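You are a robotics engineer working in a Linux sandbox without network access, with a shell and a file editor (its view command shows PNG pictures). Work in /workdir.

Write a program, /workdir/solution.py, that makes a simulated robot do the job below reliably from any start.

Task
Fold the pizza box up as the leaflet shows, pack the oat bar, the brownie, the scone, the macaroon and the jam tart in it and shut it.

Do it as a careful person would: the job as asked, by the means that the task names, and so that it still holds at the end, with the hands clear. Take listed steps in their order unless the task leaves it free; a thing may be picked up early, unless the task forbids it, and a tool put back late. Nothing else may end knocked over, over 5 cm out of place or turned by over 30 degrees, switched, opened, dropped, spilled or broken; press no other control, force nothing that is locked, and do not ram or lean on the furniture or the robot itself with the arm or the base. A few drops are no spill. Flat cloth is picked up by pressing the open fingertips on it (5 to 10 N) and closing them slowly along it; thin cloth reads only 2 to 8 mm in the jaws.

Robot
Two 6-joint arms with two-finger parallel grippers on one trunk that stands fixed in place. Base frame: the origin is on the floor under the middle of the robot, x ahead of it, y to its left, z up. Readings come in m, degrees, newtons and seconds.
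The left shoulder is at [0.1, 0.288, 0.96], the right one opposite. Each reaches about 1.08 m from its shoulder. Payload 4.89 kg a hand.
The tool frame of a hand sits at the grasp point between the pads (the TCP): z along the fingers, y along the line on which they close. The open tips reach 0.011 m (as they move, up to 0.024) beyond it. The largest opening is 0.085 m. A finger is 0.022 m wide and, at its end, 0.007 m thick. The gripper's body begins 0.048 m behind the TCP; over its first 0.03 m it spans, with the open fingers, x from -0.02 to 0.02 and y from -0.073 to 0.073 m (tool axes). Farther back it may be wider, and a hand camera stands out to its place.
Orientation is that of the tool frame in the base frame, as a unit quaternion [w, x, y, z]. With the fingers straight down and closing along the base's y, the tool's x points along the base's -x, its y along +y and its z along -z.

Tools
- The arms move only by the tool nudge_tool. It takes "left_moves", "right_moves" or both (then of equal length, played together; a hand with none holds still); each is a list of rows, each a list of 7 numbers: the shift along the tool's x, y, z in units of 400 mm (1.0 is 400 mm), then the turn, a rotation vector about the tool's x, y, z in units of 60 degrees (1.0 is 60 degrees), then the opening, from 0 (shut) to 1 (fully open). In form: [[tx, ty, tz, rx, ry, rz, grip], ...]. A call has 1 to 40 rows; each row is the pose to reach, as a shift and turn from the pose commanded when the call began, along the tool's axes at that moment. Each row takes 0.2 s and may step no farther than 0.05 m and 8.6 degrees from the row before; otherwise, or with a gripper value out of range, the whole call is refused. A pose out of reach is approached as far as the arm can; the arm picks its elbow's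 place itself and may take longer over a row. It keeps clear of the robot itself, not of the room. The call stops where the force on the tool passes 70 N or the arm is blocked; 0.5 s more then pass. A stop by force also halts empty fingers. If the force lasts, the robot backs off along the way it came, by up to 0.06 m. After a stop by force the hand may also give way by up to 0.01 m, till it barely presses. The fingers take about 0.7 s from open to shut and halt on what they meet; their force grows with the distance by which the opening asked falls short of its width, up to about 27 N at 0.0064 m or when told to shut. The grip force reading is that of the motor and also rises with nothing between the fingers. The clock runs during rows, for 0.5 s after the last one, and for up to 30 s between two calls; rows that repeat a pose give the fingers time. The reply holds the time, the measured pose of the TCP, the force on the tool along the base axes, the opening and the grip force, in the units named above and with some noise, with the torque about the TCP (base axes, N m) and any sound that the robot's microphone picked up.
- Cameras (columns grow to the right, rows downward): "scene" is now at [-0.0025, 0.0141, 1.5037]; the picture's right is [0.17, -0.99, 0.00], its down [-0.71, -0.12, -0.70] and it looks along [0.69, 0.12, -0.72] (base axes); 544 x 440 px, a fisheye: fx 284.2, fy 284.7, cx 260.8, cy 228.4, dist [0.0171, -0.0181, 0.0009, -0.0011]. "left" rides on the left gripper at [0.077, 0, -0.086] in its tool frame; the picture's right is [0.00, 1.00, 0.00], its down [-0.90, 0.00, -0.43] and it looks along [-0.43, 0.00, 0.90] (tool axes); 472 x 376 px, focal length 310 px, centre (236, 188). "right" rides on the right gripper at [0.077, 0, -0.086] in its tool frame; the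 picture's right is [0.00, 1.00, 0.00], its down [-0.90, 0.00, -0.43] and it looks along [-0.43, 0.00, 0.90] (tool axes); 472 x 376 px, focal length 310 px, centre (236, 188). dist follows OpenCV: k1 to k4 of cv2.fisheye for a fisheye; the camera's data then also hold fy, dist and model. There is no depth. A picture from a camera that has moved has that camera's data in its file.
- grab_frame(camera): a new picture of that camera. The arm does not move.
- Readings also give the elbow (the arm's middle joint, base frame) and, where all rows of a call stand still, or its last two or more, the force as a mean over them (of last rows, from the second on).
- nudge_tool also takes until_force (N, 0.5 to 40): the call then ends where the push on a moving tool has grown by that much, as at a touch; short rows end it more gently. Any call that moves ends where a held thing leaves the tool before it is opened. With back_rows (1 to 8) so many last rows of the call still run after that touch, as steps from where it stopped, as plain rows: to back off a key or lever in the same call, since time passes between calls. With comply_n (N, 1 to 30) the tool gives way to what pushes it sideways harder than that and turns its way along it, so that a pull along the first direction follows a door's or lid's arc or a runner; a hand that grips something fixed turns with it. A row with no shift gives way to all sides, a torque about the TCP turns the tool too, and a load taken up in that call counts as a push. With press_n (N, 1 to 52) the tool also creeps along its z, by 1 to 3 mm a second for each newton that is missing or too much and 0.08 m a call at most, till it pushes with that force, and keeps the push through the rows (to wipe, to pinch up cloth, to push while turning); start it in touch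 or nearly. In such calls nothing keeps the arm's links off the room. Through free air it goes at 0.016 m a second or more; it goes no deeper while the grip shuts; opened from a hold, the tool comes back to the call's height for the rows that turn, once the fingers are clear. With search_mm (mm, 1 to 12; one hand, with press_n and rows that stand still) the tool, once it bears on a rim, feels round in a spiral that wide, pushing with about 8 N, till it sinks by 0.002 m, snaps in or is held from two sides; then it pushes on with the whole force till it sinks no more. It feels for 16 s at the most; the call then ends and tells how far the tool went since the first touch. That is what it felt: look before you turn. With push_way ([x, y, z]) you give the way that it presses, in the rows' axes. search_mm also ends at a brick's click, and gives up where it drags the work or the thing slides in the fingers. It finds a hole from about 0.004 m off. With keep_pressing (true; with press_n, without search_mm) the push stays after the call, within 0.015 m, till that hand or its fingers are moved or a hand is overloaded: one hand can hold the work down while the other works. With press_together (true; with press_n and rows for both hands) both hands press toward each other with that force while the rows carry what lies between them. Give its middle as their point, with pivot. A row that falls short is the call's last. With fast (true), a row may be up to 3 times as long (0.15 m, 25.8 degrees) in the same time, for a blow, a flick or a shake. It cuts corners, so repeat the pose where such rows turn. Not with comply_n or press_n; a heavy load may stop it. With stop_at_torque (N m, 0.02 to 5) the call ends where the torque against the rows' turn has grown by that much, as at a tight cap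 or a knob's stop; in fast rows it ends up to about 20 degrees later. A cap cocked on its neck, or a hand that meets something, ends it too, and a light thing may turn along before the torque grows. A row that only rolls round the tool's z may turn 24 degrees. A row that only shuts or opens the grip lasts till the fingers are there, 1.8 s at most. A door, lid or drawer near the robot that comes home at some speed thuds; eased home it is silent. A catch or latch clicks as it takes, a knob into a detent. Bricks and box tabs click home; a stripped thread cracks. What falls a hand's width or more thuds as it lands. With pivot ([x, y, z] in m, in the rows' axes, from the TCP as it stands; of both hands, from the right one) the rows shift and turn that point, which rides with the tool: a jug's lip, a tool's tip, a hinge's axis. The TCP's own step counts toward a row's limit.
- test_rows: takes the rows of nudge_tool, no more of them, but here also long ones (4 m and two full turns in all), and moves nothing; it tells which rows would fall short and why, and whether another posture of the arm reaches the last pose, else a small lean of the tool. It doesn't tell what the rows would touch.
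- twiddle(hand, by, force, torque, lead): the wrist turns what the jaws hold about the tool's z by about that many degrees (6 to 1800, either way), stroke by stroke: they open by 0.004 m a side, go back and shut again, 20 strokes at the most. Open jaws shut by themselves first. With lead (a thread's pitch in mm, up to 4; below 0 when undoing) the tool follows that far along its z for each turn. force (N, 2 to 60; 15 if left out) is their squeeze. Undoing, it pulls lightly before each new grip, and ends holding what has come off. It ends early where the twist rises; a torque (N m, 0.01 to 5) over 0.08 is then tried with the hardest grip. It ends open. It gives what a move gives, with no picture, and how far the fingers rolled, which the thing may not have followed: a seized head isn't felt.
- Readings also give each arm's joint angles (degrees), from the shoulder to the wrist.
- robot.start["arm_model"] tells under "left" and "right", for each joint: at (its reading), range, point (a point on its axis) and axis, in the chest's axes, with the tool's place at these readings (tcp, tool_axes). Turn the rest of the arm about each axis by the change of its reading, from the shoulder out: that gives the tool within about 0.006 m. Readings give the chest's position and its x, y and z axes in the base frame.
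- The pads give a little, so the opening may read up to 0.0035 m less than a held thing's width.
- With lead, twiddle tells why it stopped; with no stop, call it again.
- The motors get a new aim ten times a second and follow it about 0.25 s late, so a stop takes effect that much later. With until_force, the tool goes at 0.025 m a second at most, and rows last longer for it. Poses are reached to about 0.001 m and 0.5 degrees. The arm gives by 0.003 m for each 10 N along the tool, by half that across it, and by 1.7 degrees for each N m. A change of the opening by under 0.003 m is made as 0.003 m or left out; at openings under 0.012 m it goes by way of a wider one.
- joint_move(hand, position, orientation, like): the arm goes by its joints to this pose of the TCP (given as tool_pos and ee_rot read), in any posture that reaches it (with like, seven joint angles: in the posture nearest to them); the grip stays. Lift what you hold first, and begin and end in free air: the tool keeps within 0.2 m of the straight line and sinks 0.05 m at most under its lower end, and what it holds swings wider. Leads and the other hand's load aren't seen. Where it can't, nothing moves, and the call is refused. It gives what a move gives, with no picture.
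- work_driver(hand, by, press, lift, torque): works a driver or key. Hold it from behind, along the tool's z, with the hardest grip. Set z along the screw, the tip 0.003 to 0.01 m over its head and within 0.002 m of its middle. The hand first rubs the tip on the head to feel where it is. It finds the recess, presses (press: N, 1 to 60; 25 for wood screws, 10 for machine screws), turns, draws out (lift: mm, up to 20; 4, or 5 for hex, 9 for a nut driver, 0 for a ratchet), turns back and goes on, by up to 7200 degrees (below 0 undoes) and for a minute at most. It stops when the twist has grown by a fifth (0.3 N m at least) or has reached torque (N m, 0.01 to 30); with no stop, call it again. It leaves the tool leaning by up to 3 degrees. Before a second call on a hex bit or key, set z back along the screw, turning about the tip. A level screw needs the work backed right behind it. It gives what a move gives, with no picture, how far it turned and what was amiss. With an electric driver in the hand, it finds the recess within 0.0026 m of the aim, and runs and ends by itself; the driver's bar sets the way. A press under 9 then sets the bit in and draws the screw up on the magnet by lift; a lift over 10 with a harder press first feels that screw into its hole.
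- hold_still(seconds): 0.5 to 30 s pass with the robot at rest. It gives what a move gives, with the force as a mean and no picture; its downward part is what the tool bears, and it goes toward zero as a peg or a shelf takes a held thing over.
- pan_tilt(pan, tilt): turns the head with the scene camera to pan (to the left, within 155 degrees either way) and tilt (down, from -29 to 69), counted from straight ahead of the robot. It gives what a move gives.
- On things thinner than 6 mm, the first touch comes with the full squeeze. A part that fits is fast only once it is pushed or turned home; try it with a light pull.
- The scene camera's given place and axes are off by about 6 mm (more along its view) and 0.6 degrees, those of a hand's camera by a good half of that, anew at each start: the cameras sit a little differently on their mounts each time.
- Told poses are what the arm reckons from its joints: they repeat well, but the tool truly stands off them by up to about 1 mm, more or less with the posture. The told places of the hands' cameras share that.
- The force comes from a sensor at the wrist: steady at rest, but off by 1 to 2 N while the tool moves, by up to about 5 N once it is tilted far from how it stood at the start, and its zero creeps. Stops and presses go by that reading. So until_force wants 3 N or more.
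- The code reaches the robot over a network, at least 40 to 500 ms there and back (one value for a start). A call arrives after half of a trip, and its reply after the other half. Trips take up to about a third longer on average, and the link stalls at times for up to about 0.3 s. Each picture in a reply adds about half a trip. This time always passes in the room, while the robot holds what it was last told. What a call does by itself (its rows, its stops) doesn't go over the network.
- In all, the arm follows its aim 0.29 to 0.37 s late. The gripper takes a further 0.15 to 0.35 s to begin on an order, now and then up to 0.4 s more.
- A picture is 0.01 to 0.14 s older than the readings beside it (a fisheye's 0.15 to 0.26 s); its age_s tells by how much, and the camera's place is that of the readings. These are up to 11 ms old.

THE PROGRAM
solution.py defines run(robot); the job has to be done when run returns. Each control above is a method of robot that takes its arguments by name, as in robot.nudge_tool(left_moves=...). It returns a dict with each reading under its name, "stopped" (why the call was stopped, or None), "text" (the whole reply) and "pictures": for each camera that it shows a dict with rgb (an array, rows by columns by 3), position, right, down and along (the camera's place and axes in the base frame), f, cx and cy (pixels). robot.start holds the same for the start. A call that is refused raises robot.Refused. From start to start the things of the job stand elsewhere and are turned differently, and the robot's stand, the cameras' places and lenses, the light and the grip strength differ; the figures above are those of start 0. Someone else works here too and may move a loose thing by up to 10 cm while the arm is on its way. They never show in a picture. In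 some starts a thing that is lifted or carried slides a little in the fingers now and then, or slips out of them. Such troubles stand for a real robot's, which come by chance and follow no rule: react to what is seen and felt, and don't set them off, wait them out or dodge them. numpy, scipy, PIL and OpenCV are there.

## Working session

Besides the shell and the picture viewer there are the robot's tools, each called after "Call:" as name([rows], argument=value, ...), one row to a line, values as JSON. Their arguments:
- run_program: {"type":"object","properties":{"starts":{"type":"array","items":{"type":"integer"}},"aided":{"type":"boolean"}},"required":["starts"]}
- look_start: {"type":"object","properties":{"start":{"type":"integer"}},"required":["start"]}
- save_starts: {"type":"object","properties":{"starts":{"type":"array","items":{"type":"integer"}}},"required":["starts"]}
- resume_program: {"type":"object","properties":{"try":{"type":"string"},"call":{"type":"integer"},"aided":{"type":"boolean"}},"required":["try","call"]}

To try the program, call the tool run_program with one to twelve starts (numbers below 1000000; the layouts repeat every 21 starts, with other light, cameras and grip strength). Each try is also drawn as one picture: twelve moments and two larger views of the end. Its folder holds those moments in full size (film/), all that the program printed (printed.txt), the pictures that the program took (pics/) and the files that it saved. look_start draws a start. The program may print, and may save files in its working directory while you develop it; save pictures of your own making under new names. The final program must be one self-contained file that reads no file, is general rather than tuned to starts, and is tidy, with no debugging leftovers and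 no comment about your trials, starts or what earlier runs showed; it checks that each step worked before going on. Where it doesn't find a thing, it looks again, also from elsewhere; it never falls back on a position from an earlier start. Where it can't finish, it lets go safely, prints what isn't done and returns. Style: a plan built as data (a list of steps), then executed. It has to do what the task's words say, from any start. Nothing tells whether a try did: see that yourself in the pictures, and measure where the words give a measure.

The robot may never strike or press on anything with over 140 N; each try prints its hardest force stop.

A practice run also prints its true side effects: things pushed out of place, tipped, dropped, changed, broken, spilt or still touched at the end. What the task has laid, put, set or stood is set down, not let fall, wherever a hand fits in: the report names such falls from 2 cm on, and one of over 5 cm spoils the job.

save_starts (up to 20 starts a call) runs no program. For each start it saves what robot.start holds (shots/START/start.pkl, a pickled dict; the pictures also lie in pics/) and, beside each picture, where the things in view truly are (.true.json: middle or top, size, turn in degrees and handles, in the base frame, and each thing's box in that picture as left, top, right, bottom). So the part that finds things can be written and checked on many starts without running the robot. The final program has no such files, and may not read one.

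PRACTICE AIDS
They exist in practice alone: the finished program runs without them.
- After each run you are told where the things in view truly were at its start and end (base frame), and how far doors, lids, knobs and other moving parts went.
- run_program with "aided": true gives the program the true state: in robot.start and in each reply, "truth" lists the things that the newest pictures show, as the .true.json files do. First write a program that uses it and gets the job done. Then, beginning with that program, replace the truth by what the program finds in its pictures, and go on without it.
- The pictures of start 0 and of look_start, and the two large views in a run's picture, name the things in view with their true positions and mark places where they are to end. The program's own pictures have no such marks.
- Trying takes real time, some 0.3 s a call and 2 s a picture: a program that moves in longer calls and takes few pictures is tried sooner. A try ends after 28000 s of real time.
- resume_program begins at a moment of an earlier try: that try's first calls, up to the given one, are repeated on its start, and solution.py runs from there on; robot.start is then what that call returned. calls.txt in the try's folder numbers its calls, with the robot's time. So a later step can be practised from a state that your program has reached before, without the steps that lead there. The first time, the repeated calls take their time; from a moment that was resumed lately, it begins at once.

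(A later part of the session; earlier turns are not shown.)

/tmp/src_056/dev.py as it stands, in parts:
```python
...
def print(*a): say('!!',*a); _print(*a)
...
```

Call:
run_program(starts=[422,424,430,433,437,438,439,434,423,436,440,420])

```text
start 422: the program ran to its end; ended at 1634 s after 656 calls; force stops 1, the hardest at 70 N; side effects: none; picture: runs/058_start422/film.png
truly, at the start (base frame, m): pizza box middle [0.767, 0.078, 0.741], turned 171.0 degrees; oat bar middle [0.858, 0.36, 0.76], turned -158.0 degrees; pizza box inside top [0.767, 0.076, 0.743], turned 171.0 degrees; brownie middle [0.948, 0.404, 0.762], turned 122.0 degrees; scone middle [0.787, 0.417, 0.763], turned 136.0 degrees; macaroon middle [0.865, 0.459, 0.763], turned 26.0 degrees; jam tart middle [0.945, 0.496, 0.76], turned 26.0 degrees; pizza box right back ear middle [0.633, -0.023, 0.741], turned to 0.0 degrees (shut 90.0, open 0.0); pizza box right lid wing middle [0.624, -0.144, 0.741], turned to 0.0 degrees (shut 90.0, open 0.0); pizza box lid middle [0.73, -0.157, 0.741], turned to 0.0 degrees (shut 90.0, open 0.0); pizza box right side middle [0.652, 0.096, 0.741], turned to 0.0 degrees (shut 90.0, open 0.0); pizza box back wall middle [0.748, -0.042, 0.741], turned to -0.0 degrees (shut 90.0, open 0.0); pizza box lid flap middle [0.712, -0.268, 0.741], turned to 0.0 degrees (shut 90.0, open 0.0); pizza box left lid wing middle [0.835, -0.177, 0.741], turned to 0.0 degrees (shut 90.0, open 0.0); pizza box left back ear middle [0.863, -0.06, 0.741], turned to 0.0 degrees (shut 90.0, open 0.0); pizza box right front ear middle [0.671, 0.217, 0.741], turned to -0.0 degrees (shut 90.0, open 0.0)
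truly, at the end (base frame, m): pizza box middle [0.737, 0.13, 0.741], turned -180.0 degrees; pizza box wall top middle [0.737, 0.223, 0.792], turned to 87.1 degrees (shut 90.0, open 0.0); pizza box front wall middle [0.737, 0.227, 0.767], turned to 89.4 degrees (shut 90.0, open 0.0); pizza box right side middle [0.645, 0.13, 0.767], turned to 89.4 degrees (shut 90.0, open 0.0)
truly, parts that move: pizza box right back ear turns from 90 (shut) to 0 (open) degrees: 0 at the start, -5.4 to 152.5 on the way, 89.6 at the end; pizza box right lid wing turns from 90 (shut) to 0 (open) degrees: 0 at the start, -1.6 to 155.6 on the way, 92.6 at the end; pizza box lid turns from 90 (shut) to 0 (open) degrees: 0 at the start, -1 to 92 on the way, 92 at the end; pizza box right side turns from 90 (shut) to 0 (open) degrees: 0 at the start, 0 to 137.2 on the way, 89.4 at the end; pizza box back wall turns from 90 (shut) to 0 (open) degrees: -0 at the start, -0.1 to 90.4 on the way, 90.1 at the end; pizza box lid flap turns from 90 (shut) to 0 (open) degrees: 0 at the start, 0 to 122.1 on the way, 88.2 at the end; pizza box left lid wing turns from 90 (shut) to 0 (open) degrees: 0 at the start, 0 to 148.4 on the way, 88.1 at the end; pizza box left back ear turns from 90 (shut) to 0 (open) degrees: 0 at the start, -6.2 to 151.5 on the way, 89.6 at the end
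fold the near side up: the near side did not come up with the finger
fold the near side up: the left hand was stopped: stopped in row 5 (right hand): the force on the tool passed its limit at 70 N (the readings are from after the stop); the commanded pose is now the measured one
The box is folded, packed and shut.

start 424: the program ran to its end; ended at 1405 s after 602 calls; force stops 0; side effects: none; picture: runs/058_start424/film.png
truly, at the start (base frame, m): pizza box middle [0.792, 0.004, 0.741], turned 173.0 degrees; oat bar middle [0.842, 0.466, 0.76], turned 79.0 degrees; pizza box inside top [0.792, 0.003, 0.743], turned 173.0 degrees; brownie middle [0.829, 0.367, 0.762], turned -1.0 degrees; scone middle [0.929, 0.494, 0.763], turned 13.0 degrees; macaroon middle [0.921, 0.406, 0.763], turned -97.0 degrees; jam tart middle [0.908, 0.319, 0.76], turned -97.0 degrees; pizza box right back ear middle [0.663, -0.102, 0.741], turned to 0.0 degrees (shut 90.0, open 0.0); pizza box right side middle [0.677, 0.018, 0.741], turned to 0.0 degrees (shut 90.0, open 0.0); pizza box right lid wing middle [0.658, -0.223, 0.741], turned to 0.0 degrees (shut 90.0, open 0.0); pizza box back wall middle [0.778, -0.116, 0.741], turned to -0.0 degrees (shut 90.0, open 0.0); pizza box right front ear middle [0.691, 0.14, 0.741], turned to -0.0 degrees (shut 90.0, open 0.0); pizza box lid middle [0.765, -0.232, 0.741], turned to 0.0 degrees (shut 90.0, open 0.0); pizza box front wall middle [0.807, 0.125, 0.741], turned to -0.0 degrees (shut 90.0, open 0.0)
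truly, at the end (base frame, m): pizza box middle [0.737, 0.13, 0.741], turned 180.0 degrees; pizza box right side middle [0.645, 0.131, 0.767], turned to 89.5 degrees (shut 90.0, open 0.0); pizza box right lid wing middle [0.649, 0.129, 0.768], turned to 87.9 degrees (shut 90.0, open 0.0); pizza box wall top middle [0.738, 0.224, 0.792], turned to 88.9 degrees (shut 90.0, open 0.0); pizza box front wall middle [0.738, 0.227, 0.767], turned to 89.4 degrees (shut 90.0, open 0.0); pizza box lid flap middle [0.738, 0.217, 0.764], turned to 88.2 degrees (shut 90.0, open 0.0); pizza box lid middle [0.737, 0.125, 0.788], turned to 92.0 degrees (shut 90.0, open 0.0)
truly, parts that move: pizza box right back ear turns from 90 (shut) to 0 (open) degrees: 0 at the start, -7.4 to 152.2 on the way, 89.9 at the end; pizza box right side turns from 90 (shut) to 0 (open) degrees: 0 at the start, 0 to 138.1 on the way, 89.5 at the end; pizza box right lid wing turns from 90 (shut) to 0 (open) degrees: 0 at the start, -1.9 to 147.7 on the way, 87.9 at the end; pizza box back wall turns from 90 (shut) to 0 (open) degrees: -0 at the start, -0.3 to 90.5 on the way, 90 at the end; pizza box right front ear turns from 90 (shut) to 0 (open) degrees: -0 at the start, -7.4 to 147 on the way, 89.6 at the end; pizza box lid turns from 90 (shut) to 0 (open) degrees: 0 at the start, -2 to 92 on the way, 92 at the end; pizza box front wall turns from 90 (shut) to 0 (open) degrees: -0 at the start, -0.2 to 93 on the way, 89.4 at the end; pizza box wall top turns from 90 (shut) to 0 (open) degrees: -0 at the start, -0.2 to 94.1 on the way, 88.9 at the end
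pack the brownie: the brownie is not between the fingers
The box is folded, packed and shut.

start 430: the program ran to its end; ended at 1482 s after 595 calls; force stops 0; side effects: none; picture: runs/058_start430/film.png
truly, at the start (base frame, m): pizza box middle [0.763, 0.003, 0.741], turned -180.0 degrees; oat bar middle [0.866, 0.435, 0.76], turned -18.0 degrees; pizza box inside top [0.763, 0.001, 0.743], turned -180.0 degrees; brownie middle [0.769, 0.458, 0.762], turned -98.0 degrees; scone middle [0.883, 0.345, 0.763], turned -84.0 degrees; macaroon middle [0.797, 0.363, 0.763], turned 166.0 degrees; jam tart middle [0.712, 0.386, 0.76], turned 166.0 degrees; pizza box right side middle [0.647, 0.002, 0.741], turned to 0.0 degrees (shut 90.0, open 0.0); pizza box right back ear middle [0.648, -0.119, 0.741], turned to 0.0 degrees (shut 90.0, open 0.0); pizza box right front ear middle [0.646, 0.124, 0.741], turned to -0.0 degrees (shut 90.0, open 0.0); pizza box back wall middle [0.764, -0.119, 0.741], turned to -0.0 degrees (shut 90.0, open 0.0); pizza box right lid wing middle [0.658, -0.24, 0.741], turned to 0.0 degrees (shut 90.0, open 0.0); pizza box front wall middle [0.763, 0.124, 0.741], turned to -0.0 degrees (shut 90.0, open 0.0); pizza box lid middle [0.765, -0.236, 0.741], turned to 0.0 degrees (shut 90.0, open 0.0); pizza box wall top middle [0.762, 0.153, 0.741], turned to -0.0 degrees (shut 90.0, open 0.0); pizza box inner wall middle [0.762, 0.181, 0.741], turned to 0.0 degrees (shut 90.0, open 0.0)
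truly, at the end (base frame, m): pizza box middle [0.687, 0.13, 0.741], turned 180.0 degrees; pizza box wall top middle [0.688, 0.224, 0.792], turned to 89.1 degrees (shut 90.0, open 0.0); pizza box front wall middle [0.688, 0.227, 0.767], turned to 89.4 degrees (shut 90.0, open 0.0); pizza box lid flap middle [0.688, 0.216, 0.764], turned to 87.3 degrees (shut 90.0, open 0.0); pizza box right side middle [0.596, 0.131, 0.767], turned to 89.5 degrees (shut 90.0, open 0.0); pizza box right lid wing middle [0.601, 0.128, 0.768], turned to 92.6 degrees (shut 90.0, open 0.0)
truly, parts that move: pizza box right side turns from 90 (shut) to 0 (open) degrees: 0 at the start, 0 to 136.7 on the way, 89.5 at the end; pizza box right back ear turns from 90 (shut) to 0 (open) degrees: 0 at the start, -4.5 to 153.4 on the way, 90.6 at the end; pizza box right front ear turns from 90 (shut) to 0 (open) degrees: -0 at the start, -4.5 to 146.6 on the way, 89.6 at the end; pizza box back wall turns from 90 (shut) to 0 (open) degrees: -0 at the start, -0.2 to 89.7 on the way, 89.3 at the end; pizza box right lid wing turns from 90 (shut) to 0 (open) degrees: 0 at the start, -1.7 to 155.6 on the way, 92.6 at the end; pizza box front wall turns from 90 (shut) to 0 (open) degrees: -0 at the start, -0.1 to 92.8 on the way, 89.4 at the end; pizza box lid turns from 90 (shut) to 0 (open) degrees: 0 at the start, -1 to 92.7 on the way, 92.7 at the end; pizza box wall top turns from 90 (shut) to 0 (open) degrees: -0 at the start, -0.3 to 95 on the way, 89.1 at the end
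The box is folded, packed and shut.

start 433: the program ran to its end; ended at 1657 s after 634 calls; force stops 2, the hardest at 70 N; side effects: none; picture: runs/058_start433/film.png
truly, at the start (base frame, m): pizza box middle [0.731, 0.084, 0.741], turned 179.0 degrees; oat bar middle [0.824, 0.495, 0.76], turned -34.0 degrees; pizza box inside top [0.731, 0.082, 0.743], turned 179.0 degrees; brownie middle [0.737, 0.544, 0.762], turned -114.0 degrees; scone middle [0.816, 0.404, 0.763], turned -100.0 degrees; macaroon middle [0.738, 0.444, 0.763], turned 150.0 degrees; jam tart middle [0.663, 0.49, 0.76], turned 150.0 degrees; pizza box right back ear middle [0.613, -0.036, 0.741], turned to 0.0 degrees (shut 90.0, open 0.0); pizza box right side middle [0.615, 0.085, 0.741], turned to 0.0 degrees (shut 90.0, open 0.0); pizza box right lid wing middle [0.622, -0.157, 0.741], turned to 0.0 degrees (shut 90.0, open 0.0); pizza box back wall middle [0.73, -0.038, 0.741], turned to -0.0 degrees (shut 90.0, open 0.0); pizza box lid middle [0.728, -0.155, 0.741], turned to 0.0 degrees (shut 90.0, open 0.0); pizza box right front ear middle [0.616, 0.208, 0.741], turned to -0.0 degrees (shut 90.0, open 0.0); pizza box lid flap middle [0.727, -0.267, 0.741], turned to 0.0 degrees (shut 90.0, open 0.0); pizza box left back ear middle [0.846, -0.039, 0.741], turned to 0.0 degrees (shut 90.0, open 0.0); pizza box front wall middle [0.733, 0.205, 0.741], turned to -0.0 degrees (shut 90.0, open 0.0)
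truly, at the end (base frame, m): pizza box middle [0.688, 0.129, 0.741], turned 180.0 degrees; pizza box wall top middle [0.689, 0.223, 0.792], turned to 88.9 degrees (shut 90.0, open 0.0); pizza box front wall middle [0.689, 0.226, 0.767], turned to 89.4 degrees (shut 90.0, open 0.0); pizza box lid flap middle [0.689, 0.215, 0.764], turned to 87.9 degrees (shut 90.0, open 0.0); pizza box right side middle [0.597, 0.13, 0.767], turned to 89.5 degrees (shut 90.0, open 0.0); pizza box right lid wing middle [0.602, 0.127, 0.768], turned to 91.6 degrees (shut 90.0, open 0.0); serving board middle [0.76, 0.483, 0.745], turned -120.0 degrees
truly, parts that move: pizza box right back ear turns from 90 (shut) to 0 (open) degrees: 0 at the start, -3.3 to 153.1 on the way, 90 at the end; pizza box right side turns from 90 (shut) to 0 (open) degrees: 0 at the start, 0 to 136.2 on the way, 89.5 at the end; pizza box right lid wing turns from 90 (shut) to 0 (open) degrees: 0 at the start, -1.2 to 154.1 on the way, 91.6 at the end; pizza box back wall turns from 90 (shut) to 0 (open) degrees: -0 at the start, -0 to 90.4 on the way, 89.7 at the end; pizza box lid turns from 90 (shut) to 0 (open) degrees: 0 at the start, -1.3 to 92.3 on the way, 92.3 at the end; pizza box right front ear turns from 90 (shut) to 0 (open) degrees: -0 at the start, -3.3 to 147.5 on the way, 89.6 at the end; pizza box lid flap turns from 90 (shut) to 0 (open) degrees: 0 at the start, 0 to 121.3 on the way, 87.9 at the end; pizza box left back ear turns from 90 (shut) to 0 (open) degrees: 0 at the start, -7.4 to 151.2 on the way, 89.6 at the end
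fold the near side up: the left hand was stopped: stopped in row 3 (right hand): the force on the tool passed its limit at 70 N (the readings are from after the stop); the commanded pose is now the measured one
draw the blank to the table's edge: the right hand was stopped: stopped in row 5 (right hand): the force on the tool passed its limit at 70 N (the readings are from after the stop) (hand on the other arm); the commanded pose is now the measured one
The box is folded, packed and shut.

start 437: the program ran to its end; ended at 1320 s after 561 calls; force stops 0; side effects: none; picture: runs/058_start437/film.png
truly, at the start (base frame, m): pizza box middle [0.75, 0.065, 0.741], turned -179.0 degrees; oat bar middle [0.905, 0.374, 0.76], turned -138.0 degrees; pizza box inside top [0.75, 0.064, 0.743], turned -179.0 degrees; brownie middle [0.974, 0.446, 0.762], turned 142.0 degrees; scone middle [0.818, 0.404, 0.763], turned 156.0 degrees; macaroon middle [0.877, 0.469, 0.763], turned 46.0 degrees; jam tart middle [0.939, 0.532, 0.76], turned 46.0 degrees; pizza box right back ear middle [0.636, -0.058, 0.741], turned to 0.0 degrees (shut 90.0, open 0.0); pizza box right lid wing middle [0.648, -0.178, 0.741], turned to 0.0 degrees (shut 90.0, open 0.0); pizza box right side middle [0.634, 0.063, 0.741], turned to 0.0 degrees (shut 90.0, open 0.0); pizza box back wall middle [0.752, -0.057, 0.741], turned to -0.0 degrees (shut 90.0, open 0.0); pizza box lid middle [0.754, -0.173, 0.741], turned to 0.0 degrees (shut 90.0, open 0.0); pizza box right front ear middle [0.632, 0.186, 0.741], turned to -0.0 degrees (shut 90.0, open 0.0); pizza box inner wall middle [0.747, 0.243, 0.741], turned to 0.0 degrees (shut 90.0, open 0.0); pizza box wall top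 middle [0.748, 0.215, 0.741], turned to -0.0 degrees (shut 90.0, open 0.0); pizza box lid flap middle [0.757, -0.285, 0.741], turned to 0.0 degrees (shut 90.0, open 0.0)
truly, at the end (base frame, m): pizza box middle [0.741, 0.129, 0.741], turned 180.0 degrees; pizza box wall top middle [0.742, 0.223, 0.792], turned to 88.0 degrees (shut 90.0, open 0.0); pizza box right side middle [0.65, 0.13, 0.767], turned to 89.5 degrees (shut 90.0, open 0.0); pizza box front wall middle [0.742, 0.226, 0.767], turned to 89.4 degrees (shut 90.0, open 0.0)
truly, parts that move: pizza box right back ear turns from 90 (shut) to 0 (open) degrees: 0 at the start, -5.1 to 153.2 on the way, 89.4 at the end; pizza box right lid wing turns from 90 (shut) to 0 (open) degrees: 0 at the start, -1.7 to 155.2 on the way, 92.2 at the end; pizza box right side turns from 90 (shut) to 0 (open) degrees: 0 at the start, -0.1 to 137.1 on the way, 89.5 at the end; pizza box back wall turns from 90 (shut) to 0 (open) degrees: -0 at the start, -0.3 to 90.5 on the way, 87.4 at the end; pizza box lid turns from 90 (shut) to 0 (open) degrees: 0 at the start, -1.1 to 92.3 on the way, 92.3 at the end; pizza box right front ear turns from 90 (shut) to 0 (open) degrees: -0 at the start, -5.1 to 146.6 on the way, 89.6 at the end; pizza box inner wall turns from 90 (shut) to 0 (open) degrees: 0 at the start, 0 to 122.3 on the way, 91.2 at the end; pizza box wall top turns from 90 (shut) to 0 (open) degrees: -0 at the start, -0 to 93.2 on the way, 88 at the end
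The box is folded, packed and shut.

start 438: the program ran to its end; ended at 1617 s after 708 calls; force stops 0; side effects: none; picture: runs/058_start438/film.png
truly, at the start (base frame, m): pizza box middle [0.773, 0.007, 0.741], turned 179.0 degrees; oat bar middle [0.881, 0.526, 0.76], turned 84.0 degrees; pizza box inside top [0.773, 0.005, 0.743], turned 179.0 degrees; brownie middle [0.877, 0.426, 0.762], turned 4.0 degrees; scone middle [0.965, 0.561, 0.763], turned 18.0 degrees; macaroon middle [0.965, 0.473, 0.763], turned -92.0 degrees; jam tart middle [0.96, 0.385, 0.76], turned -92.0 degrees; pizza box right side middle [0.657, 0.01, 0.741], turned to 0.0 degrees (shut 90.0, open 0.0); pizza box right back ear middle [0.654, -0.111, 0.741], turned to 0.0 degrees (shut 90.0, open 0.0); pizza box right front ear middle [0.66, 0.133, 0.741], turned to -0.0 degrees (shut 90.0, open 0.0); pizza box back wall middle [0.77, -0.115, 0.741], turned to -0.0 degrees (shut 90.0, open 0.0); pizza box right lid wing middle [0.66, -0.232, 0.741], turned to 0.0 degrees (shut 90.0, open 0.0); pizza box front wall middle [0.776, 0.129, 0.741], turned to -0.0 degrees (shut 90.0, open 0.0); pizza box wall top middle [0.777, 0.157, 0.741], turned to -0.0 degrees (shut 90.0, open 0.0); pizza box lid middle [0.767, -0.231, 0.741], turned to 0.0 degrees (shut 90.0, open 0.0); pizza box inner wall middle [0.778, 0.185, 0.741], turned to 0.0 degrees (shut 90.0, open 0.0)
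truly, at the end (base frame, m): pizza box middle [0.737, 0.13, 0.741], turned 180.0 degrees; pizza box wall top middle [0.738, 0.223, 0.792], turned to 88.7 degrees (shut 90.0, open 0.0); pizza box front wall middle [0.738, 0.227, 0.767], turned to 89.4 degrees (shut 90.0, open 0.0); pizza box right side middle [0.646, 0.13, 0.767], turned to 89.4 degrees (shut 90.0, open 0.0)
truly, parts that move: pizza box right side turns from 90 (shut) to 0 (open) degrees: 0 at the start, 0 to 136.7 on the way, 89.4 at the end; pizza box right back ear turns from 90 (shut) to 0 (open) degrees: 0 at the start, -2.9 to 152 on the way, 89.6 at the end; pizza box right front ear turns from 90 (shut) to 0 (open) degrees: -0 at the start, -4.4 to 148 on the way, 89.6 at the end; pizza box back wall turns from 90 (shut) to 0 (open) degrees: -0 at the start, -0.1 to 90.5 on the way, 89.8 at the end; pizza box right lid wing turns from 90 (shut) to 0 (open) degrees: 0 at the start, -1.3 to 153.6 on the way, 91.4 at the end; pizza box front wall turns from 90 (shut) to 0 (open) degrees: -0 at the start, -0.2 to 93 on the way, 89.4 at the end; pizza box wall top turns from 90 (shut) to 0 (open) degrees: -0 at the start, -0.2 to 93.6 on the way, 88.7 at the end; pizza box lid turns from 90 (shut) to 0 (open) degrees: 0 at the start, -1.4 to 92.3 on the way, 92.3 at the end
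fold the near side up: the near side did not come up with the finger
fold the near side up: the near side did not come up with the finger
The box is folded, packed and shut.

start 439: the program ran to its end; ended at 1495 s after 684 calls; force stops 0; side effects: none; picture: runs/058_start439/film.png
truly, at the start (base frame, m): pizza box middle [0.765, 0.054, 0.741], turned -173.0 degrees; oat bar middle [0.885, 0.516, 0.76], turned 41.0 degrees; pizza box inside top [0.766, 0.053, 0.743], turned -173.0 degrees; brownie middle [0.815, 0.445, 0.762], turned -39.0 degrees; scone middle [0.971, 0.484, 0.763], turned -25.0 degrees; macaroon middle [0.911, 0.42, 0.763], turned -135.0 degrees; jam tart middle [0.847, 0.359, 0.76], turned -135.0 degrees; pizza box right back ear middle [0.664, -0.08, 0.741], turned to 0.0 degrees (shut 90.0, open 0.0); pizza box right side middle [0.65, 0.04, 0.741], turned to 0.0 degrees (shut 90.0, open 0.0); pizza box right front ear middle [0.635, 0.162, 0.741], turned to -0.0 degrees (shut 90.0, open 0.0); pizza box right lid wing middle [0.688, -0.198, 0.741], turned to 0.0 degrees (shut 90.0, open 0.0); pizza box back wall middle [0.78, -0.067, 0.741], turned to -0.0 degrees (shut 90.0, open 0.0); pizza box lid middle [0.794, -0.182, 0.741], turned to 0.0 degrees (shut 90.0, open 0.0); pizza box front wall middle [0.751, 0.175, 0.741], turned to -0.0 degrees (shut 90.0, open 0.0); pizza box wall top middle [0.747, 0.203, 0.741], turned to -0.0 degrees (shut 90.0, open 0.0); pizza box inner wall middle [0.744, 0.231, 0.741], turned to 0.0 degrees (shut 90.0, open 0.0)
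truly, at the end (base frame, m): pizza box middle [0.735, 0.129, 0.741], turned -180.0 degrees; oat bar middle [0.736, 0.071, 0.753], turned -180.0 degrees; pizza box inside top [0.735, 0.127, 0.743], turned -180.0 degrees; brownie middle [0.737, 0.129, 0.766], turned 91.0 degrees; pizza box left lid wing middle [0.824, -0.072, 0.844], turned to 88.3 degrees (shut 90.0, open 0.0); pizza box lid flap middle [0.737, -0.148, 0.901], turned to 71.6 degrees (shut 90.0, open 0.0); pizza box lid middle [0.737, -0.081, 0.826], turned to -0.7 degrees (shut 90.0, open 0.0); leaflet middle [1.034, 0.03, 0.888], turned -90.0 degrees; pizza box back wall middle [0.736, 0.012, 0.757], turned to 37.3 degrees (shut 90.0, open 0.0); pizza box right lid wing middle [0.65, -0.073, 0.844], turned to 92.6 degrees (shut 90.0, open 0.0); pizza box left side middle [0.827, 0.129, 0.767], turned to 89.2 degrees (shut 90.0, open 0.0); pizza box right side middle [0.643, 0.128, 0.767], turned to 89.2 degrees (shut 90.0, open 0.0)
truly, parts that move: pizza box right back ear turns from 90 (shut) to 0 (open) degrees: 0 at the start, -4.8 to 151.4 on the way, 90 at the end; pizza box right side turns from 90 (shut) to 0 (open) degrees: 0 at the start, 0 to 136.9 on the way, 89.2 at the end; pizza box right front ear turns from 90 (shut) to 0 (open) degrees: -0 at the start, -4.8 to 147.6 on the way, 89.6 at the end; pizza box right lid wing turns from 90 (shut) to 0 (open) degrees: 0 at the start, -1.6 to 155.5 on the way, 92.6 at the end; pizza box back wall turns from 90 (shut) to 0 (open) degrees: -0 at the start, -0.1 to 37.3 on the way, 37.3 at the end; pizza box lid turns from 90 (shut) to 0 (open) degrees: 0 at the start, -1 to 0.2 on the way, -0.7 at the end; pizza box front wall turns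 from 90 (shut) to 0 (open) degrees: -0 at the start, -0.2 to 93 on the way, 89.4 at the end; pizza box wall top turns from 90 (shut) to 0 (open) degrees: -0 at the start, -0.1 to 93.6 on the way, 88.6 at the end
pack the brownie: the brownie is not between the fingers
pack the brownie: the brownie was not found
pack the brownie: the brownie was not found
pack the brownie: the brownie was not found
pack the brownie: the brownie was not found
Not done: pack the brownie; pack the scone; pack the macaroon; pack the jam tart; see that all five are in the box; shut the lid; take the hands away

start 434: the program ran to its end; ended at 1483 s after 624 calls; force stops 0; side effects: none; picture: runs/058_start434/film.png
truly, at the start (base frame, m): pizza box middle [0.574, -0.533, 0.741], turned 137.0 degrees; oat bar middle [0.806, -0.198, 0.76], turned 67.0 degrees; pizza box inside top [0.573, -0.534, 0.743], turned 137.0 degrees; brownie middle [0.774, -0.293, 0.762], turned -13.0 degrees; scone middle [0.897, -0.19, 0.763], turned 1.0 degrees; macaroon middle [0.871, -0.274, 0.763], turned -109.0 degrees; jam tart middle [0.841, -0.356, 0.76], turned -109.0 degrees; leaflet middle [0.69, -0.7, 0.888], turned -135.0 degrees; pizza box back wall middle [0.491, -0.622, 0.741], turned to -0.0 degrees (shut 90.0, open 0.0); pizza box right back ear middle [0.407, -0.542, 0.741], turned to 0.0 degrees (shut 90.0, open 0.0); pizza box left back ear middle [0.576, -0.701, 0.741], turned to 0.0 degrees (shut 90.0, open 0.0); pizza box lid middle [0.411, -0.707, 0.741], turned to 0.0 degrees (shut 90.0, open 0.0); pizza box right lid wing middle [0.331, -0.636, 0.741], turned to 0.0 degrees (shut 90.0, open 0.0); pizza box left lid wing middle [0.487, -0.782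, 0.741], turned to 0.0 degrees (shut 90.0, open 0.0); pizza box right side middle [0.489, -0.453, 0.741], turned to 0.0 degrees (shut 90.0, open 0.0); pizza box left side middle [0.66, -0.613, 0.741], turned to 0.0 degrees (shut 90.0, open 0.0)
truly, at the end (base frame, m): pizza box back wall middle [0.498, -0.476, 0.767], turned to 90.2 degrees (shut 90.0, open 0.0); pizza box right back ear middle [0.455, -0.429, 0.767], turned to 89.7 degrees (shut 90.0, open 0.0); leaflet middle [0.691, -0.701, 0.888], turned -135.0 degrees; pizza box lid middle [0.562, -0.41, 0.788], turned to 91.9 degrees (shut 90.0, open 0.0)
truly, parts that move: pizza box back wall turns from 90 (shut) to 0 (open) degrees: -0 at the start, -0.4 to 90.5 on the way, 90.2 at the end; pizza box right back ear turns from 90 (shut) to 0 (open) degrees: 0 at the start, -9.2 to 150.5 on the way, 89.7 at the end; pizza box left back ear turns from 90 (shut) to 0 (open) degrees: 0 at the start, -4.2 to 151.4 on the way, 89.7 at the end; pizza box lid turns from 90 (shut) to 0 (open) degrees: 0 at the start, -1.4 to 91.9 on the way, 91.9 at the end; pizza box right lid wing turns from 90 (shut) to 0 (open) degrees: 0 at the start, 0 to 151.7 on the way, 90.1 at the end; pizza box left lid wing turns from 90 (shut) to 0 (open) degrees: 0 at the start, 0 to 155.8 on the way, 92.8 at the end; pizza box right side turns from 90 (shut) to 0 (open) degrees: 0 at the start, 0 to 139 on the way, 89.4 at the end; pizza box left side turns from 90 (shut) to 0 (open) degrees: 0 at the start, 0 to 136.6 on the way, 89.4 at the end
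The box is folded, packed and shut.

start 423: the program ran to its end; ended at 1689 s after 678 calls; force stops 0; side effects: none; picture: runs/058_start423/film.png
truly, at the start (base frame, m): pizza box middle [0.628, -0.379, 0.741], turned 150.0 degrees; oat bar middle [0.933, -0.173, 0.76], turned -137.0 degrees; pizza box inside top [0.627, -0.38, 0.743], turned 150.0 degrees; brownie middle [1.001, -0.1, 0.762], turned 143.0 degrees; scone middle [0.847, -0.145, 0.763], turned 157.0 degrees; macaroon middle [0.904, -0.078, 0.763], turned 47.0 degrees; jam tart middle [0.966, -0.015, 0.76], turned 47.0 degrees; pizza box back wall middle [0.567, -0.484, 0.741], turned to -0.0 degrees (shut 90.0, open 0.0); pizza box right back ear middle [0.466, -0.426, 0.741], turned to 0.0 degrees (shut 90.0, open 0.0); pizza box right side middle [0.527, -0.321, 0.741], turned to 0.0 degrees (shut 90.0, open 0.0); pizza box lid middle [0.509, -0.585, 0.741], turned to 0.0 degrees (shut 90.0, open 0.0); pizza box right lid wing middle [0.415, -0.535, 0.741], turned to 0.0 degrees (shut 90.0, open 0.0); pizza box left back ear middle [0.668, -0.542, 0.741], turned to 0.0 degrees (shut 90.0, open 0.0); pizza box left side middle [0.729, -0.437, 0.741], turned to 0.0 degrees (shut 90.0, open 0.0); leaflet middle [0.817, -0.581, 0.888], turned -135.0 degrees; pizza box front wall middle [0.689, -0.273, 0.741], turned to -0.0 degrees (shut 90.0, open 0.0)
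truly, at the end (base frame, m): 
truly, parts that move: pizza box back wall turns from 90 (shut) to 0 (open) degrees: -0 at the start, -0.4 to 90.5 on the way, 90 at the end; pizza box right back ear turns from 90 (shut) to 0 (open) degrees: 0 at the start, -3.8 to 152.7 on the way, 89.6 at the end; pizza box right side turns from 90 (shut) to 0 (open) degrees: 0 at the start, 0 to 136.4 on the way, 89.4 at the end; pizza box lid turns from 90 (shut) to 0 (open) degrees: 0 at the start, -1.2 to 92 on the way, 92 at the end; pizza box right lid wing turns from 90 (shut) to 0 (open) degrees: 0 at the start, -3.1 to 151.6 on the way, 90.1 at the end; pizza box left back ear turns from 90 (shut) to 0 (open) degrees: 0 at the start, -3.5 to 152 on the way, 89.6 at the end; pizza box left side turns from 90 (shut) to 0 (open) degrees: 0 at the start, 0 to 136.2 on the way, 89.4 at the end; pizza box front wall turns from 90 (shut) to 0 (open) degrees: -0 at the start, -0.1 to 97.2 on the way, 89.5 at the end
roll the front wall over its ears and lock it: the inner wall did not roll over
bring the lid within reach of both hands: the carton did not come along
pack the jam tart: the jam tart is not between the fingers
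The box is folded, packed and shut.

start 436: the program ran to its end; ended at 1415 s after 592 calls; force stops 0; side effects: none; picture: runs/058_start436/film.png
truly, at the start (base frame, m): pizza box middle [0.711, -0.38, 0.741], turned 134.0 degrees; oat bar middle [0.955, -0.181, 0.76], turned -125.0 degrees; pizza box inside top [0.709, -0.381, 0.743], turned 134.0 degrees; brownie middle [1.007, -0.096, 0.762], turned 155.0 degrees; scone middle [0.864, -0.171, 0.763], turned 169.0 degrees; macaroon middle [0.908, -0.094, 0.763], turned 59.0 degrees; jam tart middle [0.955, -0.02, 0.76], turned 59.0 degrees; pizza box right back ear middle [0.542, -0.379, 0.741], turned to 0.0 degrees (shut 90.0, open 0.0); pizza box right lid wing middle [0.462, -0.469, 0.741], turned to 0.0 degrees (shut 90.0, open 0.0); pizza box back wall middle [0.622, -0.464, 0.741], turned to -0.0 degrees (shut 90.0, open 0.0); pizza box right side middle [0.63, -0.295, 0.741], turned to 0.0 degrees (shut 90.0, open 0.0); pizza box lid middle [0.538, -0.544, 0.741], turned to 0.0 degrees (shut 90.0, open 0.0); pizza box right front ear middle [0.719, -0.211, 0.741], turned to -0.0 degrees (shut 90.0, open 0.0); pizza box lid flap middle [0.457, -0.621, 0.741], turned to 0.0 degrees (shut 90.0, open 0.0); pizza box left back ear middle [0.703, -0.548, 0.741], turned to 0.0 degrees (shut 90.0, open 0.0); pizza box left lid wing middle [0.609, -0.624, 0.741], turned to 0.0 degrees (shut 90.0, open 0.0)
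truly, at the end (base frame, m): pizza box back wall middle [0.632, -0.34, 0.767], turned to 89.9 degrees (shut 90.0, open 0.0); leaflet middle [0.823, -0.568, 0.888], turned -135.0 degrees; pizza box lid middle [0.696, -0.275, 0.788], turned to 92.1 degrees (shut 90.0, open 0.0)
truly, parts that move: pizza box right back ear turns from 90 (shut) to 0 (open) degrees: 0 at the start, -3.7 to 153 on the way, 89.7 at the end; pizza box right lid wing turns from 90 (shut) to 0 (open) degrees: 0 at the start, -2.1 to 149.4 on the way, 88.7 at the end; pizza box back wall turns from 90 (shut) to 0 (open) degrees: -0 at the start, -0.3 to 90.5 on the way, 89.9 at the end; pizza box right side turns from 90 (shut) to 0 (open) degrees: 0 at the start, 0 to 136.3 on the way, 89.4 at the end; pizza box lid turns from 90 (shut) to 0 (open) degrees: 0 at the start, -1.1 to 92.1 on the way, 92.1 at the end; pizza box right front ear turns from 90 (shut) to 0 (open) degrees: -0 at the start, -3.7 to 146.9 on the way, 89.6 at the end; pizza box lid flap turns from 90 (shut) to 0 (open) degrees: 0 at the start, 0 to 119.1 on the way, 88.1 at the end; pizza box left back ear turns from 90 (shut) to 0 (open) degrees: 0 at the start, -5.6 to 151.6 on the way, 89.6 at the end
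The box is folded, packed and shut.

start 440: the program ran to its end; ended at 1586 s after 645 calls; force stops 0; side effects: none; picture: runs/058_start440/film.png
truly, at the start (base frame, m): pizza box middle [0.631, -0.38, 0.741], turned 142.0 degrees; oat bar middle [0.858, -0.182, 0.76], turned 149.0 degrees; pizza box inside top [0.63, -0.381, 0.743], turned 142.0 degrees; brownie middle [0.947, -0.228, 0.762], turned 69.0 degrees; scone middle [0.862, -0.091, 0.763], turned 83.0 degrees; macaroon middle [0.942, -0.128, 0.763], turned -27.0 degrees; jam tart middle [1.019, -0.17, 0.76], turned -27.0 degrees; pizza box right back ear middle [0.464, -0.403, 0.741], turned to 0.0 degrees (shut 90.0, open 0.0); pizza box back wall middle [0.556, -0.475, 0.741], turned to -0.0 degrees (shut 90.0, open 0.0); pizza box right side middle [0.539, -0.308, 0.741], turned to 0.0 degrees (shut 90.0, open 0.0); pizza box right lid wing middle [0.398, -0.504, 0.741], turned to 0.0 degrees (shut 90.0, open 0.0); pizza box lid middle [0.484, -0.567, 0.741], turned to 0.0 degrees (shut 90.0, open 0.0); pizza box left back ear middle [0.648, -0.547, 0.741], turned to 0.0 degrees (shut 90.0, open 0.0); pizza box right front ear middle [0.615, -0.211, 0.741], turned to -0.0 degrees (shut 90.0, open 0.0); pizza box left lid wing middle [0.565, -0.636, 0.741], turned to 0.0 degrees (shut 90.0, open 0.0); pizza box left side middle [0.723, -0.452, 0.741], turned to 0.0 degrees (shut 90.0, open 0.0)
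truly, at the end (base frame, m): 
truly, parts that move: pizza box right back ear turns from 90 (shut) to 0 (open) degrees: 0 at the start, -4.7 to 152.7 on the way, 89.6 at the end; pizza box back wall turns from 90 (shut) to 0 (open) degrees: -0 at the start, -0.4 to 90.5 on the way, 90 at the end; pizza box right side turns from 90 (shut) to 0 (open) degrees: 0 at the start, 0 to 136.8 on the way, 89.4 at the end; pizza box right lid wing turns from 90 (shut) to 0 (open) degrees: 0 at the start, -2.3 to 150.4 on the way, 89.4 at the end; pizza box lid turns from 90 (shut) to 0 (open) degrees: 0 at the start, -1.2 to 92.1 on the way, 92.1 at the end; pizza box left back ear turns from 90 (shut) to 0 (open) degrees: 0 at the start, -4.2 to 152 on the way, 89.6 at the end; pizza box right front ear turns from 90 (shut) to 0 (open) degrees: -0 at the start, -4.7 to 146.8 on the way, 89.6 at the end; pizza box left lid wing turns from 90 (shut) to 0 (open) degrees: 0 at the start, 0 to 155.1 on the way, 92.3 at the end
roll the front wall over its ears and lock it: the inner wall did not roll over
pack the scone: the scone is not between the fingers
The box is folded, packed and shut.

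start 420: the program ran to its end; ended at 1333 s after 562 calls; force stops 0; side effects: none; picture: runs/058_start420/film.png
truly, at the start (base frame, m): pizza box middle [0.757, 0.064, 0.741], turned -173.0 degrees; oat bar middle [0.97, 0.446, 0.76], turned -38.0 degrees; pizza box inside top [0.757, 0.062, 0.743], turned -173.0 degrees; brownie middle [0.887, 0.502, 0.762], turned -118.0 degrees; scone middle [0.955, 0.356, 0.763], turned -104.0 degrees; macaroon middle [0.881, 0.403, 0.763], turned 146.0 degrees; jam tart middle [0.809, 0.454, 0.76], turned 146.0 degrees; pizza box right side middle [0.641, 0.049, 0.741], turned to 0.0 degrees (shut 90.0, open 0.0); pizza box right back ear middle [0.657, -0.071, 0.741], turned to 0.0 degrees (shut 90.0, open 0.0); pizza box right front ear middle [0.626, 0.17, 0.741], turned to -0.0 degrees (shut 90.0, open 0.0); pizza box back wall middle [0.773, -0.057, 0.741], turned to -0.0 degrees (shut 90.0, open 0.0); pizza box front wall middle [0.741, 0.185, 0.741], turned to -0.0 degrees (shut 90.0, open 0.0); pizza box right lid wing middle [0.683, -0.19, 0.741], turned to 0.0 degrees (shut 90.0, open 0.0); pizza box wall top middle [0.738, 0.213, 0.741], turned to -0.0 degrees (shut 90.0, open 0.0); pizza box inner wall middle [0.734, 0.24, 0.741], turned to 0.0 degrees (shut 90.0, open 0.0); pizza box lid middle [0.788, -0.172, 0.741], turned to 0.0 degrees (shut 90.0, open 0.0)
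truly, at the end (base frame, m): pizza box middle [0.738, 0.13, 0.741], turned 179.0 degrees; pizza box wall top middle [0.739, 0.224, 0.792], turned to 88.6 degrees (shut 90.0, open 0.0); pizza box right side middle [0.646, 0.131, 0.767], turned to 89.5 degrees (shut 90.0, open 0.0); pizza box front wall middle [0.739, 0.227, 0.767], turned to 89.4 degrees (shut 90.0, open 0.0)
truly, parts that move: pizza box right side turns from 90 (shut) to 0 (open) degrees: 0 at the start, 0 to 136.6 on the way, 89.5 at the end; pizza box right back ear turns from 90 (shut) to 0 (open) degrees: 0 at the start, -4.3 to 153.1 on the way, 89.9 at the end; pizza box right front ear turns from 90 (shut) to 0 (open) degrees: -0 at the start, -4.3 to 147.3 on the way, 89.6 at the end; pizza box back wall turns from 90 (shut) to 0 (open) degrees: -0 at the start, -0.2 to 90.5 on the way, 89.5 at the end; pizza box front wall turns from 90 (shut) to 0 (open) degrees: -0 at the start, -0.2 to 93 on the way, 89.4 at the end; pizza box right lid wing turns from 90 (shut) to 0 (open) degrees: 0 at the start, -1 to 154.9 on the way, 92.1 at the end; pizza box wall top turns from 90 (shut) to 0 (open) degrees: -0 at the start, -0.1 to 93.5 on the way, 88.6 at the end; pizza box inner wall turns from 90 (shut) to 0 (open) degrees: 0 at the start, 0 to 122.6 on the way, 90.5 at the end
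The box is folded, packed and shut.
```

```bash
cd /workdir && ls runs/058_start439/pics | grep png | tr '\n' ' ' | cut -c500-1400; echo; python3 - <<'E'
import cv2,glob,numpy as np
fs=sorted(glob.glob('runs/058_start439/pics/*.png'))
fs=[f for f in fs if 395<int(f.split('/')[-1][:3])<500]
print([f.split('/')[-1] for f in fs])
ims=[cv2.resize(cv2.imread(f),(354,282)) for f in fs[:20]]
for im,f in zip(ims,fs): cv2.putText(im,f.split('/')[-1][:-4],(3,14),0,0.5,(0,255,255),1)
while len(ims)%4: ims.append(ims[0]*0)
cv2.imwrite('view/a.png',np.vstack([np.hstack(ims[i:i+4]) for i in range(0,len(ims),4)]))
E
```

```text
right.png 349_right.png 364_right.png 372_right.png 387_right.png 396_right.png 405_right.png 415_right.png 421_right.png 424_left.png 432_right.png 435_scene.png 438_left.png 442_left.png 451_scene.png 459_left.png 462_left.png 465_scene.png 468_left.png 471_left.png 481_left.png 487_scene.png 489_scene.png 492_left.png 495_scene.png 498_left.png 502_left.png 505_left.png 508_left.png 511_left.png 514_left.png 517_left.png 521_left.png 531_scene.png 539_left.png 542_left.png 545_left.png 548_left.png 551_left.png 554_left.png 557_left.png 561_left.png 566_left.png 569_left.png 572_left.png 575_left.png 578_left.png 581_left.png 584_left.png 589_scene.png 591_scene.png 594_left.png 597_scene.png 600_left.png 603_left.png 606_left.png 609_left.png 613_left.png 617_left.png 620_left.png 623_left.png 626_left.png 629_left.png 632_left.png 637_right.png 642_scene.png 644_scene.png 647_right.p

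['396_right.png', '405_right.png', '415_right.png', '421_right.png', '424_left.png', '432_right.png', '435_scene.png', '438_left.png', '442_left.png', '451_scene.png', '459_left.png', '462_left.png', '465_scene.png', '468_left.png', '471_left.png', '481_left.png', '487_scene.png', '489_scene.png', '492_left.png', '495_scene.png', '498_left.png']
```

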